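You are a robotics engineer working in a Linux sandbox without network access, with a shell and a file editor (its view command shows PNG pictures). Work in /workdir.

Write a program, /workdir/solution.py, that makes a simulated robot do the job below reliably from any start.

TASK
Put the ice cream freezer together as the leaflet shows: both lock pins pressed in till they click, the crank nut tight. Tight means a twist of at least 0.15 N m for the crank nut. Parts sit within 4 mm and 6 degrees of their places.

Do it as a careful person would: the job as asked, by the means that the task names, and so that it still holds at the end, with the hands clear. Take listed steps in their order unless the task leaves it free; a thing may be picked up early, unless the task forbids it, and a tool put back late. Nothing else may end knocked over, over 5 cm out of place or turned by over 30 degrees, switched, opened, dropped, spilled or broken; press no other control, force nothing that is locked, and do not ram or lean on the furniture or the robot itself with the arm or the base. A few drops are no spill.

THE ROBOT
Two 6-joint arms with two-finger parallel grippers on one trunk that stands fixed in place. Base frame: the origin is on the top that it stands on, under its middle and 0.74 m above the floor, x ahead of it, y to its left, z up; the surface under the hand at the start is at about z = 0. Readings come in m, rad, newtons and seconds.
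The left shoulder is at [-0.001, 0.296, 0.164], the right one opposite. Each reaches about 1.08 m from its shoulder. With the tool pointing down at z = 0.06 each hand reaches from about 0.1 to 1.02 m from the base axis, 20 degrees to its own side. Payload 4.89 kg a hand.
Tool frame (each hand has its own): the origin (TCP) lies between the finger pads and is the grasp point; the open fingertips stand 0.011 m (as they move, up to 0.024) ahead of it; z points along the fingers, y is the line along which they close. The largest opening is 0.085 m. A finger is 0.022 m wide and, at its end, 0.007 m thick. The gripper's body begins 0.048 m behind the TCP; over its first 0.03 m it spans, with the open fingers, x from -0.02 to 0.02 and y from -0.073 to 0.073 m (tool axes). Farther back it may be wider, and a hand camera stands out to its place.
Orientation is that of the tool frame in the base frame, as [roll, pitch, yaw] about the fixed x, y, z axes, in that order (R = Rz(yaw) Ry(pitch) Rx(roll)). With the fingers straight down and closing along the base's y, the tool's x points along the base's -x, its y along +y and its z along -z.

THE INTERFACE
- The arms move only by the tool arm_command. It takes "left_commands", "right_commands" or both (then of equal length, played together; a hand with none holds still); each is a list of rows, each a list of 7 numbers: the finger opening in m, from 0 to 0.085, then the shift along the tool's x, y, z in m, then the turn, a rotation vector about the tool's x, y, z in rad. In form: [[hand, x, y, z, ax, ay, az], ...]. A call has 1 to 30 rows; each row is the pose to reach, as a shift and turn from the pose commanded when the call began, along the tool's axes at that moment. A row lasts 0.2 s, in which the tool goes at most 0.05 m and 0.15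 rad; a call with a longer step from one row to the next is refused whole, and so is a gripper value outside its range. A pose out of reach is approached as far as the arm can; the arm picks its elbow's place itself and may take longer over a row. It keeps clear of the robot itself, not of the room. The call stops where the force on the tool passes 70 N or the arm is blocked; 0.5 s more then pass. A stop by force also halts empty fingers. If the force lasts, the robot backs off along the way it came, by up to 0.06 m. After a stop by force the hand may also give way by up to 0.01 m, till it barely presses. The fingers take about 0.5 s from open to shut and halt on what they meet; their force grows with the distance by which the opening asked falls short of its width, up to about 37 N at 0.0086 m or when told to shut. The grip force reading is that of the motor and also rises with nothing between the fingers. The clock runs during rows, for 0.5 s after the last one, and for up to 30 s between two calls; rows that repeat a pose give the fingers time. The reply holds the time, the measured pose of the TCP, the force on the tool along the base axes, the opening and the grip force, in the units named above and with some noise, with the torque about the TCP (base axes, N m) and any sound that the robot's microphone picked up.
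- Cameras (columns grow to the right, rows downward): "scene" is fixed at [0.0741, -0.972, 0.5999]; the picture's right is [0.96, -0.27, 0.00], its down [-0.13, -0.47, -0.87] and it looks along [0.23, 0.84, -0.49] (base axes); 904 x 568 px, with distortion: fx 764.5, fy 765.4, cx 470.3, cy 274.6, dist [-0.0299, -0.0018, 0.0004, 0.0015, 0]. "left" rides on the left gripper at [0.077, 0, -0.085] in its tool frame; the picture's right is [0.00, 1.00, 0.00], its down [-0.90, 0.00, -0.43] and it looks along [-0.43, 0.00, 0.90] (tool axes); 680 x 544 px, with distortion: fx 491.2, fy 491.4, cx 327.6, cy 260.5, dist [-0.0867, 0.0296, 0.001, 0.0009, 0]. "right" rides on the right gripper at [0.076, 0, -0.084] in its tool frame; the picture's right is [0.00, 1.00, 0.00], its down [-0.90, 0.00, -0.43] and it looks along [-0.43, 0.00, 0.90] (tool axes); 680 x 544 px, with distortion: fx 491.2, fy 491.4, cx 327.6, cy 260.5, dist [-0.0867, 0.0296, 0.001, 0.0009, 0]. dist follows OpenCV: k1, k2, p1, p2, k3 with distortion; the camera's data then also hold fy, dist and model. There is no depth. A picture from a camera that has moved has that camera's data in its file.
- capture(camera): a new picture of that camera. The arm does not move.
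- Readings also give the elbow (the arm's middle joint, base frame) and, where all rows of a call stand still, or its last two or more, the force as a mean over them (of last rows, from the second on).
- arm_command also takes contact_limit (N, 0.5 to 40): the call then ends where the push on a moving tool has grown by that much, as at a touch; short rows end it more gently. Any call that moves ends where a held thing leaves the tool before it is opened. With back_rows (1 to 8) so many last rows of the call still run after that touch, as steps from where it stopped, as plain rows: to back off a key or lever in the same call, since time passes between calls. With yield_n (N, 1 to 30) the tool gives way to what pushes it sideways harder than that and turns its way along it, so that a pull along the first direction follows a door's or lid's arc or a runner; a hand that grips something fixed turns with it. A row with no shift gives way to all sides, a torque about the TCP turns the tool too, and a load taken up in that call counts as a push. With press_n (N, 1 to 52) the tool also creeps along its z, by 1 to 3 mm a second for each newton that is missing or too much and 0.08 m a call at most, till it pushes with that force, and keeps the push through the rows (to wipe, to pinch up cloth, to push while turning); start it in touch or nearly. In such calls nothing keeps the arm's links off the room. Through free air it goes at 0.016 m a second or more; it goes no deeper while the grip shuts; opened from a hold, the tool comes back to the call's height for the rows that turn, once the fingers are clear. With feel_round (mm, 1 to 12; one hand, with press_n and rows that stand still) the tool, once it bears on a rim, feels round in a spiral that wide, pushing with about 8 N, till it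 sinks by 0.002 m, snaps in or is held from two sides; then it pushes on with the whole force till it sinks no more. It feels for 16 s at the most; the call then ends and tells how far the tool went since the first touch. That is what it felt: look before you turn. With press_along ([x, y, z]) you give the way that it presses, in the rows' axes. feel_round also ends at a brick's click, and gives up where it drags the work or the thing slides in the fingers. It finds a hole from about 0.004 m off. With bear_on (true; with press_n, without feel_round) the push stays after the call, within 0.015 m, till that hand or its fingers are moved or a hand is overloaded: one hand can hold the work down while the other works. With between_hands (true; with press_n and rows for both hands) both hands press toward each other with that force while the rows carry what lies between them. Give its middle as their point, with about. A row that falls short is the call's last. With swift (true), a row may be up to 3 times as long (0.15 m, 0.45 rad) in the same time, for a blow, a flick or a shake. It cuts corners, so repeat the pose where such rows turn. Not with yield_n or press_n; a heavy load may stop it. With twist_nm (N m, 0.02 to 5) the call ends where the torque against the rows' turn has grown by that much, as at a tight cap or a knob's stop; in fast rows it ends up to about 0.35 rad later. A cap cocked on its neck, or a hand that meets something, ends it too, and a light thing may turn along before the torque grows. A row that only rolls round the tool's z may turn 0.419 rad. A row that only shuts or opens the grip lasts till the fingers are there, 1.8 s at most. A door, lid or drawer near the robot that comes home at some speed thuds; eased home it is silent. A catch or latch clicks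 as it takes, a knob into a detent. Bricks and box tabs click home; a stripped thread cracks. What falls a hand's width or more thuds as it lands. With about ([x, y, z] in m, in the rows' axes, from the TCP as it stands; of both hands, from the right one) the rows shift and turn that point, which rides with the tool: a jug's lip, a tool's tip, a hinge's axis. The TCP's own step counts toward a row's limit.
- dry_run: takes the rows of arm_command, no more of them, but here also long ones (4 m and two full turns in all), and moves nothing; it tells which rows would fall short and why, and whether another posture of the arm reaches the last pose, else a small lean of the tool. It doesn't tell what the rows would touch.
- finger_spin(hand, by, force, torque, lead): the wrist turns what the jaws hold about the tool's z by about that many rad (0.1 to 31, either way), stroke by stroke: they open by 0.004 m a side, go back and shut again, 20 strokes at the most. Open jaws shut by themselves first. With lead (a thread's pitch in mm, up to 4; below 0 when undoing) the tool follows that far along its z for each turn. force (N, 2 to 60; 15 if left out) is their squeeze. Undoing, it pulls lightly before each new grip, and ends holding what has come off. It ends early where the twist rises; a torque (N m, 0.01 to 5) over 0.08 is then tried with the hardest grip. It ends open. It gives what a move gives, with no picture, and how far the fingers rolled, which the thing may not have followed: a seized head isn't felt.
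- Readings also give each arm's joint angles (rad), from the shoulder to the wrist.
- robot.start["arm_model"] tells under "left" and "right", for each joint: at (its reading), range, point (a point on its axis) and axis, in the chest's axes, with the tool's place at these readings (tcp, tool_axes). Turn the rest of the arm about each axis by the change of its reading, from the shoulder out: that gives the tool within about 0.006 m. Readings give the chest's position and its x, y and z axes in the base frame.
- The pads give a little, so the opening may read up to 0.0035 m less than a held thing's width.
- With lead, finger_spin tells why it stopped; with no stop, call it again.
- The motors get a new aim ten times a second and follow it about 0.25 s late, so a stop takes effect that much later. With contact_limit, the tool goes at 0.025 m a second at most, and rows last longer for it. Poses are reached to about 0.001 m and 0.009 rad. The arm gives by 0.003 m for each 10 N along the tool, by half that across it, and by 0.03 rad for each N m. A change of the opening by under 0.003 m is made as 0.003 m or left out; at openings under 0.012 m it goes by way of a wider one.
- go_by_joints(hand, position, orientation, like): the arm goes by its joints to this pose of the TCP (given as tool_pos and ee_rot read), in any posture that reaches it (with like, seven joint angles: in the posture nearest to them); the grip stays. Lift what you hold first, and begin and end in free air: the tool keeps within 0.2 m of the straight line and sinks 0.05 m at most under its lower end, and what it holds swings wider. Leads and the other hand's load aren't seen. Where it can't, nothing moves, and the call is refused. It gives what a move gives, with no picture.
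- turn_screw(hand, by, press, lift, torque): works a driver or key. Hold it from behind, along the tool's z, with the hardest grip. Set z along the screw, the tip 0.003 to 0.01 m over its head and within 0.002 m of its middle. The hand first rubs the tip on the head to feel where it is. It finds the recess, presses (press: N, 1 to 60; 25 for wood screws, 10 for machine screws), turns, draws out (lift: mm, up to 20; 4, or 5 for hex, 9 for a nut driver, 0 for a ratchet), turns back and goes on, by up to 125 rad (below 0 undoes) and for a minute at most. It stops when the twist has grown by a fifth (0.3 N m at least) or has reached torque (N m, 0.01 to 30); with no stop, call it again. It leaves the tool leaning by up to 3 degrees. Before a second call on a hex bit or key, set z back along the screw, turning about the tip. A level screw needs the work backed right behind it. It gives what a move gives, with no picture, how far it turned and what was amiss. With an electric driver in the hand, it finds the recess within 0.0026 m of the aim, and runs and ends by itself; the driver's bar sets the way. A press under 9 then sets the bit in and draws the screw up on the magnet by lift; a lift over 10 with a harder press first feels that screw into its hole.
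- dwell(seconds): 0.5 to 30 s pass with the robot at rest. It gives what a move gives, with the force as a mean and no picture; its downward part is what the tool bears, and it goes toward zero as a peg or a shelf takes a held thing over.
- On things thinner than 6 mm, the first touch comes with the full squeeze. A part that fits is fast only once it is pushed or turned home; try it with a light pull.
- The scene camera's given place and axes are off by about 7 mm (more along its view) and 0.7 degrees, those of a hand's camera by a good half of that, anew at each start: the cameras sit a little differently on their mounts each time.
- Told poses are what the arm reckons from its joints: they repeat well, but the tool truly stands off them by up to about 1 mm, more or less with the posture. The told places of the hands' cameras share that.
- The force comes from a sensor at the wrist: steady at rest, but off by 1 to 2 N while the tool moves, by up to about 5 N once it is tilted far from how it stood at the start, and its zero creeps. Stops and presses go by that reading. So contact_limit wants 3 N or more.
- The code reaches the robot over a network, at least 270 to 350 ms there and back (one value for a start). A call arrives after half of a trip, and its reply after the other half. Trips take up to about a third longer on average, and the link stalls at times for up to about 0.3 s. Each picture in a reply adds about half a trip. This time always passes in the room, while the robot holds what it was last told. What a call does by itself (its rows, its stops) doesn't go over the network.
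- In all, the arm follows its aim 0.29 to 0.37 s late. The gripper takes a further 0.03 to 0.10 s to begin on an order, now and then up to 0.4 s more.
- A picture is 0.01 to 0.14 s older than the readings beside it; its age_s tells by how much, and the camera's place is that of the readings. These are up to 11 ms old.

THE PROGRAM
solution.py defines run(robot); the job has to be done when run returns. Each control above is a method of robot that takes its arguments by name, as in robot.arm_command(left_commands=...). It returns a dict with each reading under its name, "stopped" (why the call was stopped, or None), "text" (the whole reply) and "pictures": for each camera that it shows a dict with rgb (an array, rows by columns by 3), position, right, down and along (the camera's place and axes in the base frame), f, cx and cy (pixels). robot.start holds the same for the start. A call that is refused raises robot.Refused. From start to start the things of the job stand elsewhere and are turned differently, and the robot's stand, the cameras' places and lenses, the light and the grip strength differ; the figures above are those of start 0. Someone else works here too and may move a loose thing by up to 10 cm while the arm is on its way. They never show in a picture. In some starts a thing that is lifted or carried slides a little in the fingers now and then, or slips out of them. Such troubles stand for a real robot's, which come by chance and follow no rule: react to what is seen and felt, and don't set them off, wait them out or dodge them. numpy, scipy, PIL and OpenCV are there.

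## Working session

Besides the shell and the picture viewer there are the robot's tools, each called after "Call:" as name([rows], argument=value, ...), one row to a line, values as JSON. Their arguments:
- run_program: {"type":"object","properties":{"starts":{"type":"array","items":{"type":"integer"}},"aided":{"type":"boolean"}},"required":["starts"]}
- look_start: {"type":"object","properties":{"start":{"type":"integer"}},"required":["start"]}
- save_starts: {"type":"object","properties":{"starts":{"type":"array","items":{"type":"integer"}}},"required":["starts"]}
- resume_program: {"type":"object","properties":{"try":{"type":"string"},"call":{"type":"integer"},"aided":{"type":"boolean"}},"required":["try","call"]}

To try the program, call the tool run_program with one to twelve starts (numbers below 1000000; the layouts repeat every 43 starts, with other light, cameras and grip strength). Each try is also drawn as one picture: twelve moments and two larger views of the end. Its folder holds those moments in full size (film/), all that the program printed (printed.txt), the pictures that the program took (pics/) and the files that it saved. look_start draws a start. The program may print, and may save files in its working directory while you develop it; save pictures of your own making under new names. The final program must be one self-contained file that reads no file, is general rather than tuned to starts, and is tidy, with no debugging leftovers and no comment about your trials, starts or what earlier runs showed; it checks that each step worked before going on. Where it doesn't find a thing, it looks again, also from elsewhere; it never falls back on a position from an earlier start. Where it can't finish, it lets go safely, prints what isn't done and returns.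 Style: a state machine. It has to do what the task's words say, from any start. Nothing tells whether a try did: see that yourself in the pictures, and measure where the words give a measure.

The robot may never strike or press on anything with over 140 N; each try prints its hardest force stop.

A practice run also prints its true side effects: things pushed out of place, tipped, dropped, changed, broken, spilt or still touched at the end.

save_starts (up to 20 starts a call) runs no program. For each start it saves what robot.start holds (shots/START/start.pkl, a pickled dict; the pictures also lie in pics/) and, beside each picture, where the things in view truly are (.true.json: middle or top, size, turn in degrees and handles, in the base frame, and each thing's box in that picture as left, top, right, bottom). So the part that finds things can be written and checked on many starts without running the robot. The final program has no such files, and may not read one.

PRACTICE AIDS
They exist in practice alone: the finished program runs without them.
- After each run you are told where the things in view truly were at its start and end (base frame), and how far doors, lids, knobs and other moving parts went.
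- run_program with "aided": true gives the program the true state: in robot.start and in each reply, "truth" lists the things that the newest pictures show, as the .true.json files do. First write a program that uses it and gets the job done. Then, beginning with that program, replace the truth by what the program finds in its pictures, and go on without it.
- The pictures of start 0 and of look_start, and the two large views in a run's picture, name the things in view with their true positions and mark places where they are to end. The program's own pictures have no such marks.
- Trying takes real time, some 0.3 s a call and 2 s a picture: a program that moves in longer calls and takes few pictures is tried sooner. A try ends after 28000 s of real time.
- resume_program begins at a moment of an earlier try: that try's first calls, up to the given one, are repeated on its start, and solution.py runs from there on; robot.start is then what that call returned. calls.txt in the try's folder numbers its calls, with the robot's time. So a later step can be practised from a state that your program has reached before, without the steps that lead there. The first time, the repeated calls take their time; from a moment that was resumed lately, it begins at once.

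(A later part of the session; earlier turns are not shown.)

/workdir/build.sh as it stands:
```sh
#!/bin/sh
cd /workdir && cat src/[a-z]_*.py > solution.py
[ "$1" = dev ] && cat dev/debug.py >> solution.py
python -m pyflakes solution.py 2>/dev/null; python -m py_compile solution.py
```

Call:
run_program(starts=[21,26,27,28,29,30,31,32], aided=true)

```text
start 21: the program ran to its end; ended at 1133 s after 677 calls; force stops 0; side effects: none; picture: runs/044_start21/film.png
truly, at the start (base frame, m): freezer tub middle [0.251, 0.088, 0.094], turned 171.0 degrees; cream can middle [0.393, 0.313, 0.064], turned -43.0 degrees; dasher middle [0.303, 0.525, 0.104], turned 30.0 degrees; can lid middle [0.022, 0.176, 0.015], turned 122.0 degrees; freezer bridge middle [0.459, -0.111, 0.009], turned 89.0 degrees; bearing bush middle [0.16, -0.281, 0.012], turned 13.0 degrees; freezer crank middle [0.194, -0.082, 0.026], turned -2.0 degrees; lock pin middle [0.083, -0.278, 0.011], turned 152.0 degrees; lock pin middle [0.248, -0.201, 0.011], turned -52.0 degrees; crank nut middle [0.253, -0.278, 0.012], turned -3.0 degrees; pin holder middle [0.325, -0.18, 0.015], turned -90.0 degrees; leaflet middle [0.626, 0.113, 0.133], turned -92.0 degrees
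truly, at the end (base frame, m): freezer tub middle [0.251, 0.088, 0.094], turned 171.0 degrees; cream can middle [0.252, 0.087, 0.08], turned -92.0 degrees; can lid middle [0.252, 0.088, 0.15], turned 149.0 degrees; freezer bridge middle [0.251, 0.088, 0.185], turned 171.0 degrees; bearing bush middle [0.252, 0.089, 0.192], turned 4.0 degrees; freezer crank middle [0.27, 0.056, 0.231], turned -61.0 degrees; lock pin middle [0.349, 0.072, 0.186], turned -42.0 degrees; lock pin middle [0.152, 0.104, 0.186], turned -102.0 degrees; crank nut middle [0.252, 0.088, 0.231], turned 33.0 degrees
INSERT: the crank slipped out of the fingers
crank nut: tightened with 0.30 N m
The freezer is put together.

start 26: the program ran to its end; ended at 1109 s after 657 calls; force stops 0; side effects: none; picture: runs/044_start26/film.png
truly, at the start (base frame, m): freezer tub middle [0.405, 0.013, 0.094], turned -82.0 degrees; cream can middle [0.439, 0.206, 0.064], turned 173.0 degrees; dasher middle [0.514, 0.398, 0.104], turned 67.0 degrees; can lid middle [0.186, 0.16, 0.015], turned -8.0 degrees; freezer bridge middle [0.534, -0.291, 0.009], turned -172.0 degrees; bearing bush middle [0.291, -0.41, 0.012], turned 119.0 degrees; freezer crank middle [0.16, 0.032, 0.026], turned 149.0 degrees; lock pin middle [0.289, -0.255, 0.011], turned 88.0 degrees; lock pin middle [0.14, -0.289, 0.011], turned 76.0 degrees; crank nut middle [0.087, -0.146, 0.012], turned -52.0 degrees; leaflet middle [0.676, 0.064, 0.133], turned -94.0 degrees; pin holder middle [0.375, -0.23, 0.015], turned -90.0 degrees
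truly, at the end (base frame, m): freezer tub middle [0.405, 0.013, 0.094], turned -82.0 degrees; cream can middle [0.405, 0.011, 0.08], turned 150.0 degrees; can lid middle [0.407, 0.012, 0.15], turned -9.0 degrees; freezer bridge middle [0.406, 0.013, 0.185], turned -82.0 degrees; bearing bush middle [0.406, 0.012, 0.192], turned 158.0 degrees; freezer crank middle [0.381, -0.014, 0.231], turned -134.0 degrees; lock pin middle [0.39, 0.112, 0.186], turned -148.0 degrees; lock pin middle [0.42, -0.086, 0.186], turned -149.0 degrees; crank nut middle [0.407, 0.012, 0.231], turned -58.0 degrees
PICK: the fingers met something on their way to the bridge
crank nut: tightened with 0.30 N m
The freezer is put together.

start 27: the program ran to its end; ended at 952 s after 596 calls; force stops 0; side effects: none; picture: runs/044_start27/film.png
truly, at the start (base frame, m): freezer tub middle [0.279, 0.159, 0.094], turned -6.0 degrees; cream can middle [0.362, 0.359, 0.064], turned 21.0 degrees; dasher middle [0.606, 0.469, 0.104], turned -82.0 degrees; can lid middle [0.311, 0.51, 0.015], turned 93.0 degrees; freezer bridge middle [0.164, -0.22, 0.009], turned -136.0 degrees; bearing bush middle [0.477, -0.113, 0.012], turned -28.0 degrees; freezer crank middle [0.526, -0.007, 0.026], turned 124.0 degrees; lock pin middle [0.347, -0.265, 0.011], turned 35.0 degrees; lock pin middle [0.228, -0.069, 0.011], turned -42.0 degrees; crank nut middle [0.28, 0.001, 0.012], turned -175.0 degrees; pin holder middle [0.375, -0.13, 0.015], turned -90.0 degrees; leaflet middle [0.683, 0.171, 0.133], turned -91.0 degrees
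truly, at the end (base frame, m): freezer tub middle [0.279, 0.159, 0.094], turned -6.0 degrees; cream can middle [0.28, 0.158, 0.08], turned -24.0 degrees; can lid middle [0.279, 0.159, 0.15], turned 26.0 degrees; freezer bridge middle [0.279, 0.159, 0.185], turned 174.0 degrees; bearing bush middle [0.28, 0.159, 0.192], turned 6.0 degrees; freezer crank middle [0.3, 0.128, 0.231], turned -57.0 degrees; lock pin middle [0.378, 0.149, 0.186], turned 168.0 degrees; lock pin middle [0.179, 0.169, 0.186], turned -125.0 degrees; crank nut middle [0.28, 0.159, 0.231], turned 168.0 degrees
crank nut: tightened with 0.34 N m
The freezer is put together.

start 28: the program ran to its end; ended at 1177 s after 676 calls; force stops 0; side effects: none; picture: runs/044_start28/film.png
truly, at the start (base frame, m): freezer tub middle [0.384, 0.122, 0.094], turned -2.0 degrees; cream can middle [0.437, 0.316, 0.064], turned 178.0 degrees; dasher middle [0.417, 0.437, 0.104], turned 16.0 degrees; can lid middle [0.291, 0.417, 0.015], turned -172.0 degrees; freezer bridge middle [0.479, -0.147, 0.009], turned -72.0 degrees; bearing bush middle [0.497, -0.24, 0.024], turned -20.0 degrees; freezer crank middle [0.329, -0.353, 0.026], turned 4.0 degrees; lock pin middle [0.243, -0.126, 0.011], turned -40.0 degrees; lock pin middle [0.338, -0.268, 0.011], turned -153.0 degrees; crank nut middle [0.22, -0.196, 0.012], turned -38.0 degrees; leaflet middle [0.671, 0.243, 0.133], turned -94.0 degrees; pin holder middle [0.375, -0.13, 0.015], turned -90.0 degrees
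truly, at the end (base frame, m): freezer tub middle [0.384, 0.122, 0.094], turned -2.0 degrees; cream can middle [0.385, 0.121, 0.08], turned 152.0 degrees; can lid middle [0.385, 0.122, 0.15], turned 120.0 degrees; freezer bridge middle [0.385, 0.122, 0.185], turned -2.0 degrees; bearing bush middle [0.385, 0.122, 0.192], turned -83.0 degrees; freezer crank middle [0.406, 0.092, 0.231], turned -56.0 degrees; lock pin middle [0.284, 0.127, 0.186], turned -141.0 degrees; lock pin middle [0.484, 0.118, 0.186], turned -86.0 degrees; crank nut middle [0.386, 0.122, 0.231], turned -55.0 degrees
PICK: the bush slipped out of the fingers
PICK: the fingers do not hold the lock pin
crank nut: tightened with 0.30 N m
The freezer is put together.

start 29: the program ran to its end; ended at 1286 s after 770 calls; force stops 0; side effects: none; picture: runs/044_start29/film.png
truly, at the start (base frame, m): freezer tub middle [0.366, 0.028, 0.094], turned -90.0 degrees; cream can middle [0.159, 0.135, 0.064], turned 125.0 degrees; dasher middle [0.406, 0.236, 0.104], turned 65.0 degrees; can lid middle [0.236, 0.318, 0.015], turned 144.0 degrees; freezer bridge middle [0.525, -0.31, 0.009], turned -120.0 degrees; bearing bush middle [0.206, -0.36, 0.012], turned -44.0 degrees; freezer crank middle [0.206, -0.27, 0.026], turned 153.0 degrees; lock pin middle [0.536, -0.075, 0.011], turned -27.0 degrees; lock pin middle [0.509, 0.009, 0.011], turned -4.0 degrees; crank nut middle [0.286, -0.154, 0.012], turned -140.0 degrees; pin holder middle [0.375, -0.23, 0.015], turned -90.0 degrees; leaflet middle [0.694, 0.061, 0.133], turned -90.0 degrees
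truly, at the end (base frame, m): freezer tub middle [0.366, 0.028, 0.094], turned -90.0 degrees; cream can middle [0.368, 0.029, 0.08], turned 114.0 degrees; dasher middle [0.367, 0.03, 0.124], turned 29.0 degrees; can lid middle [0.367, 0.03, 0.15], turned 107.0 degrees; freezer bridge middle [0.367, 0.029, 0.185], turned -90.0 degrees; bearing bush middle [0.367, 0.03, 0.192], turned -55.0 degrees; freezer crank middle [0.396, 0.052, 0.231], turned 36.0 degrees; lock pin middle [0.366, 0.128, 0.186], turned 150.0 degrees; lock pin middle [0.367, -0.072, 0.186], turned -3.0 degrees; crank nut middle [0.367, 0.03, 0.231], turned -149.0 degrees
INSERT: the lid slipped out of the fingers
SET_DOWN: the lock pin slipped out of the fingers
PICK: the fingers do not hold the lock pin
crank nut: tightened with 0.29 N m
The freezer is put together.

start 30: the program ran to its end; ended at 1018 s after 606 calls; force stops 0; side effects: none; picture: runs/044_start30/film.png
truly, at the start (base frame, m): freezer tub middle [0.396, 0.024, 0.094], turned -82.0 degrees; cream can middle [0.395, 0.309, 0.064], turned 72.0 degrees; dasher middle [0.419, 0.484, 0.104], turned -81.0 degrees; can lid middle [0.167, 0.161, 0.015], turned 24.0 degrees; freezer bridge middle [0.488, -0.255, 0.009], turned -84.0 degrees; bearing bush middle [0.316, -0.427, 0.012], turned 45.0 degrees; freezer crank middle [0.151, -0.232, 0.026], turned 107.0 degrees; lock pin middle [0.176, -0.035, 0.011], turned -40.0 degrees; lock pin middle [0.278, -0.322, 0.011], turned -80.0 degrees; crank nut middle [0.308, -0.205, 0.012], turned 5.0 degrees; leaflet middle [0.674, 0.093, 0.133], turned -87.0 degrees; pin holder middle [0.375, -0.23, 0.015], turned -90.0 degrees
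truly, at the end (base frame, m): freezer tub middle [0.396, 0.023, 0.094], turned -81.0 degrees; cream can middle [0.397, 0.024, 0.08], turned 29.0 degrees; dasher middle [0.398, 0.023, 0.124], turned -146.0 degrees; can lid middle [0.398, 0.023, 0.15], turned -58.0 degrees; freezer bridge middle [0.397, 0.023, 0.185], turned 99.0 degrees; bearing bush middle [0.397, 0.022, 0.192], turned 65.0 degrees; freezer crank middle [0.423, 0.049, 0.231], turned 47.0 degrees; lock pin middle [0.411, -0.076, 0.186], turned -114.0 degrees; lock pin middle [0.381, 0.122, 0.186], turned -80.0 degrees; crank nut middle [0.398, 0.023, 0.231], turned 40.0 degrees
crank nut: tightened with 0.29 N m
The freezer is put together.

start 31: the program ran to its end; ended at 964 s after 609 calls; force stops 0; side effects: none; picture: runs/044_start31/film.png
truly, at the start (base frame, m): freezer tub middle [0.315, 0.025, 0.094], turned -86.0 degrees; cream can middle [0.425, 0.269, 0.064], turned -165.0 degrees; dasher middle [0.43, 0.43, 0.104], turned 137.0 degrees; can lid middle [0.214, 0.266, 0.015], turned -148.0 degrees; freezer bridge middle [0.499, -0.257, 0.009], turned -101.0 degrees; bearing bush middle [0.554, -0.302, 0.012], turned 94.0 degrees; freezer crank middle [0.213, -0.166, 0.026], turned 4.0 degrees; lock pin middle [0.221, -0.419, 0.011], turned -168.0 degrees; lock pin middle [0.379, -0.426, 0.011], turned 30.0 degrees; crank nut middle [0.286, -0.255, 0.012], turned 18.0 degrees; leaflet middle [0.648, 0.107, 0.133], turned -102.0 degrees; pin holder middle [0.375, -0.23, 0.015], turned -90.0 degrees
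truly, at the end (base frame, m): freezer tub middle [0.315, 0.025, 0.094], turned -86.0 degrees; cream can middle [0.315, 0.023, 0.08], turned 167.0 degrees; can lid middle [0.316, 0.023, 0.15], turned -135.0 degrees; freezer bridge middle [0.315, 0.023, 0.185], turned -86.0 degrees; bearing bush middle [0.316, 0.023, 0.192], turned 70.0 degrees; freezer crank middle [0.288, -0.002, 0.231], turned -138.0 degrees; lock pin middle [0.309, 0.124, 0.186], turned -106.0 degrees; lock pin middle [0.322, -0.075, 0.186], turned -172.0 degrees; crank nut middle [0.316, 0.023, 0.231], turned 13.0 degrees
crank nut: tightened with 0.34 N m
The freezer is put together.

start 32: the program ran to its end; ended at 1285 s after 669 calls; force stops 0; side effects: none; picture: runs/044_start32/film.png
truly, at the start (base frame, m): freezer tub middle [0.418, 0.091, 0.094], turned -67.0 degrees; cream can middle [0.181, 0.331, 0.064], turned 117.0 degrees; dasher middle [0.485, 0.395, 0.104], turned 86.0 degrees; can lid middle [0.148, 0.174, 0.015], turned -55.0 degrees; freezer bridge middle [0.47, -0.256, 0.009], turned -104.0 degrees; bearing bush middle [0.187, -0.079, 0.012], turned 46.0 degrees; freezer crank middle [0.141, -0.17, 0.026], turned -60.0 degrees; lock pin middle [0.169, -0.263, 0.011], turned -65.0 degrees; lock pin middle [0.3, -0.413, 0.011], turned -76.0 degrees; crank nut middle [0.301, -0.21, 0.012], turned -64.0 degrees; leaflet middle [0.681, 0.11, 0.133], turned -92.0 degrees; pin holder middle [0.375, -0.23, 0.015], turned -90.0 degrees
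truly, at the end (base frame, m): freezer tub middle [0.418, 0.091, 0.094], turned -67.0 degrees; cream can middle [0.418, 0.09, 0.08], turned -110.0 degrees; dasher middle [0.418, 0.09, 0.124], turned 53.0 degrees; can lid middle [0.419, 0.09, 0.15], turned -22.0 degrees; freezer bridge middle [0.418, 0.091, 0.185], turned -67.0 degrees; bearing bush middle [0.187, -0.079, 0.012], turned 46.0 degrees; freezer crank middle [0.141, -0.17, 0.026], turned -60.0 degrees; lock pin middle [0.38, 0.183, 0.186], turned -106.0 degrees; lock pin middle [0.451, -0.003, 0.203], turned -173.0 degrees; crank nut middle [0.301, -0.21, 0.012], turned -64.0 degrees
INSERT: the lock pin is not in its place
not found: lock pin
not found: lock pin
CHOOSE: the lock pin is not found
not found: lock pin
not found: lock pin
CHOOSE: the lock pin is not found
not found: lock pin
not found: lock pin
CHOOSE: the lock pin is not found
not found: lock pin
not found: lock pin
CHOOSE: the lock pin is not found
not found: lock pin
not found: lock pin
CHOOSE: the lock pin is not found
not found: lock pin
not found: lock pin
CHOOSE: the lock pin is not found
not found: lock pin
not found: lock pin
CHOOSE: the lock pin is not found
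Not done: lock pin, bush, crank, crank nut
```

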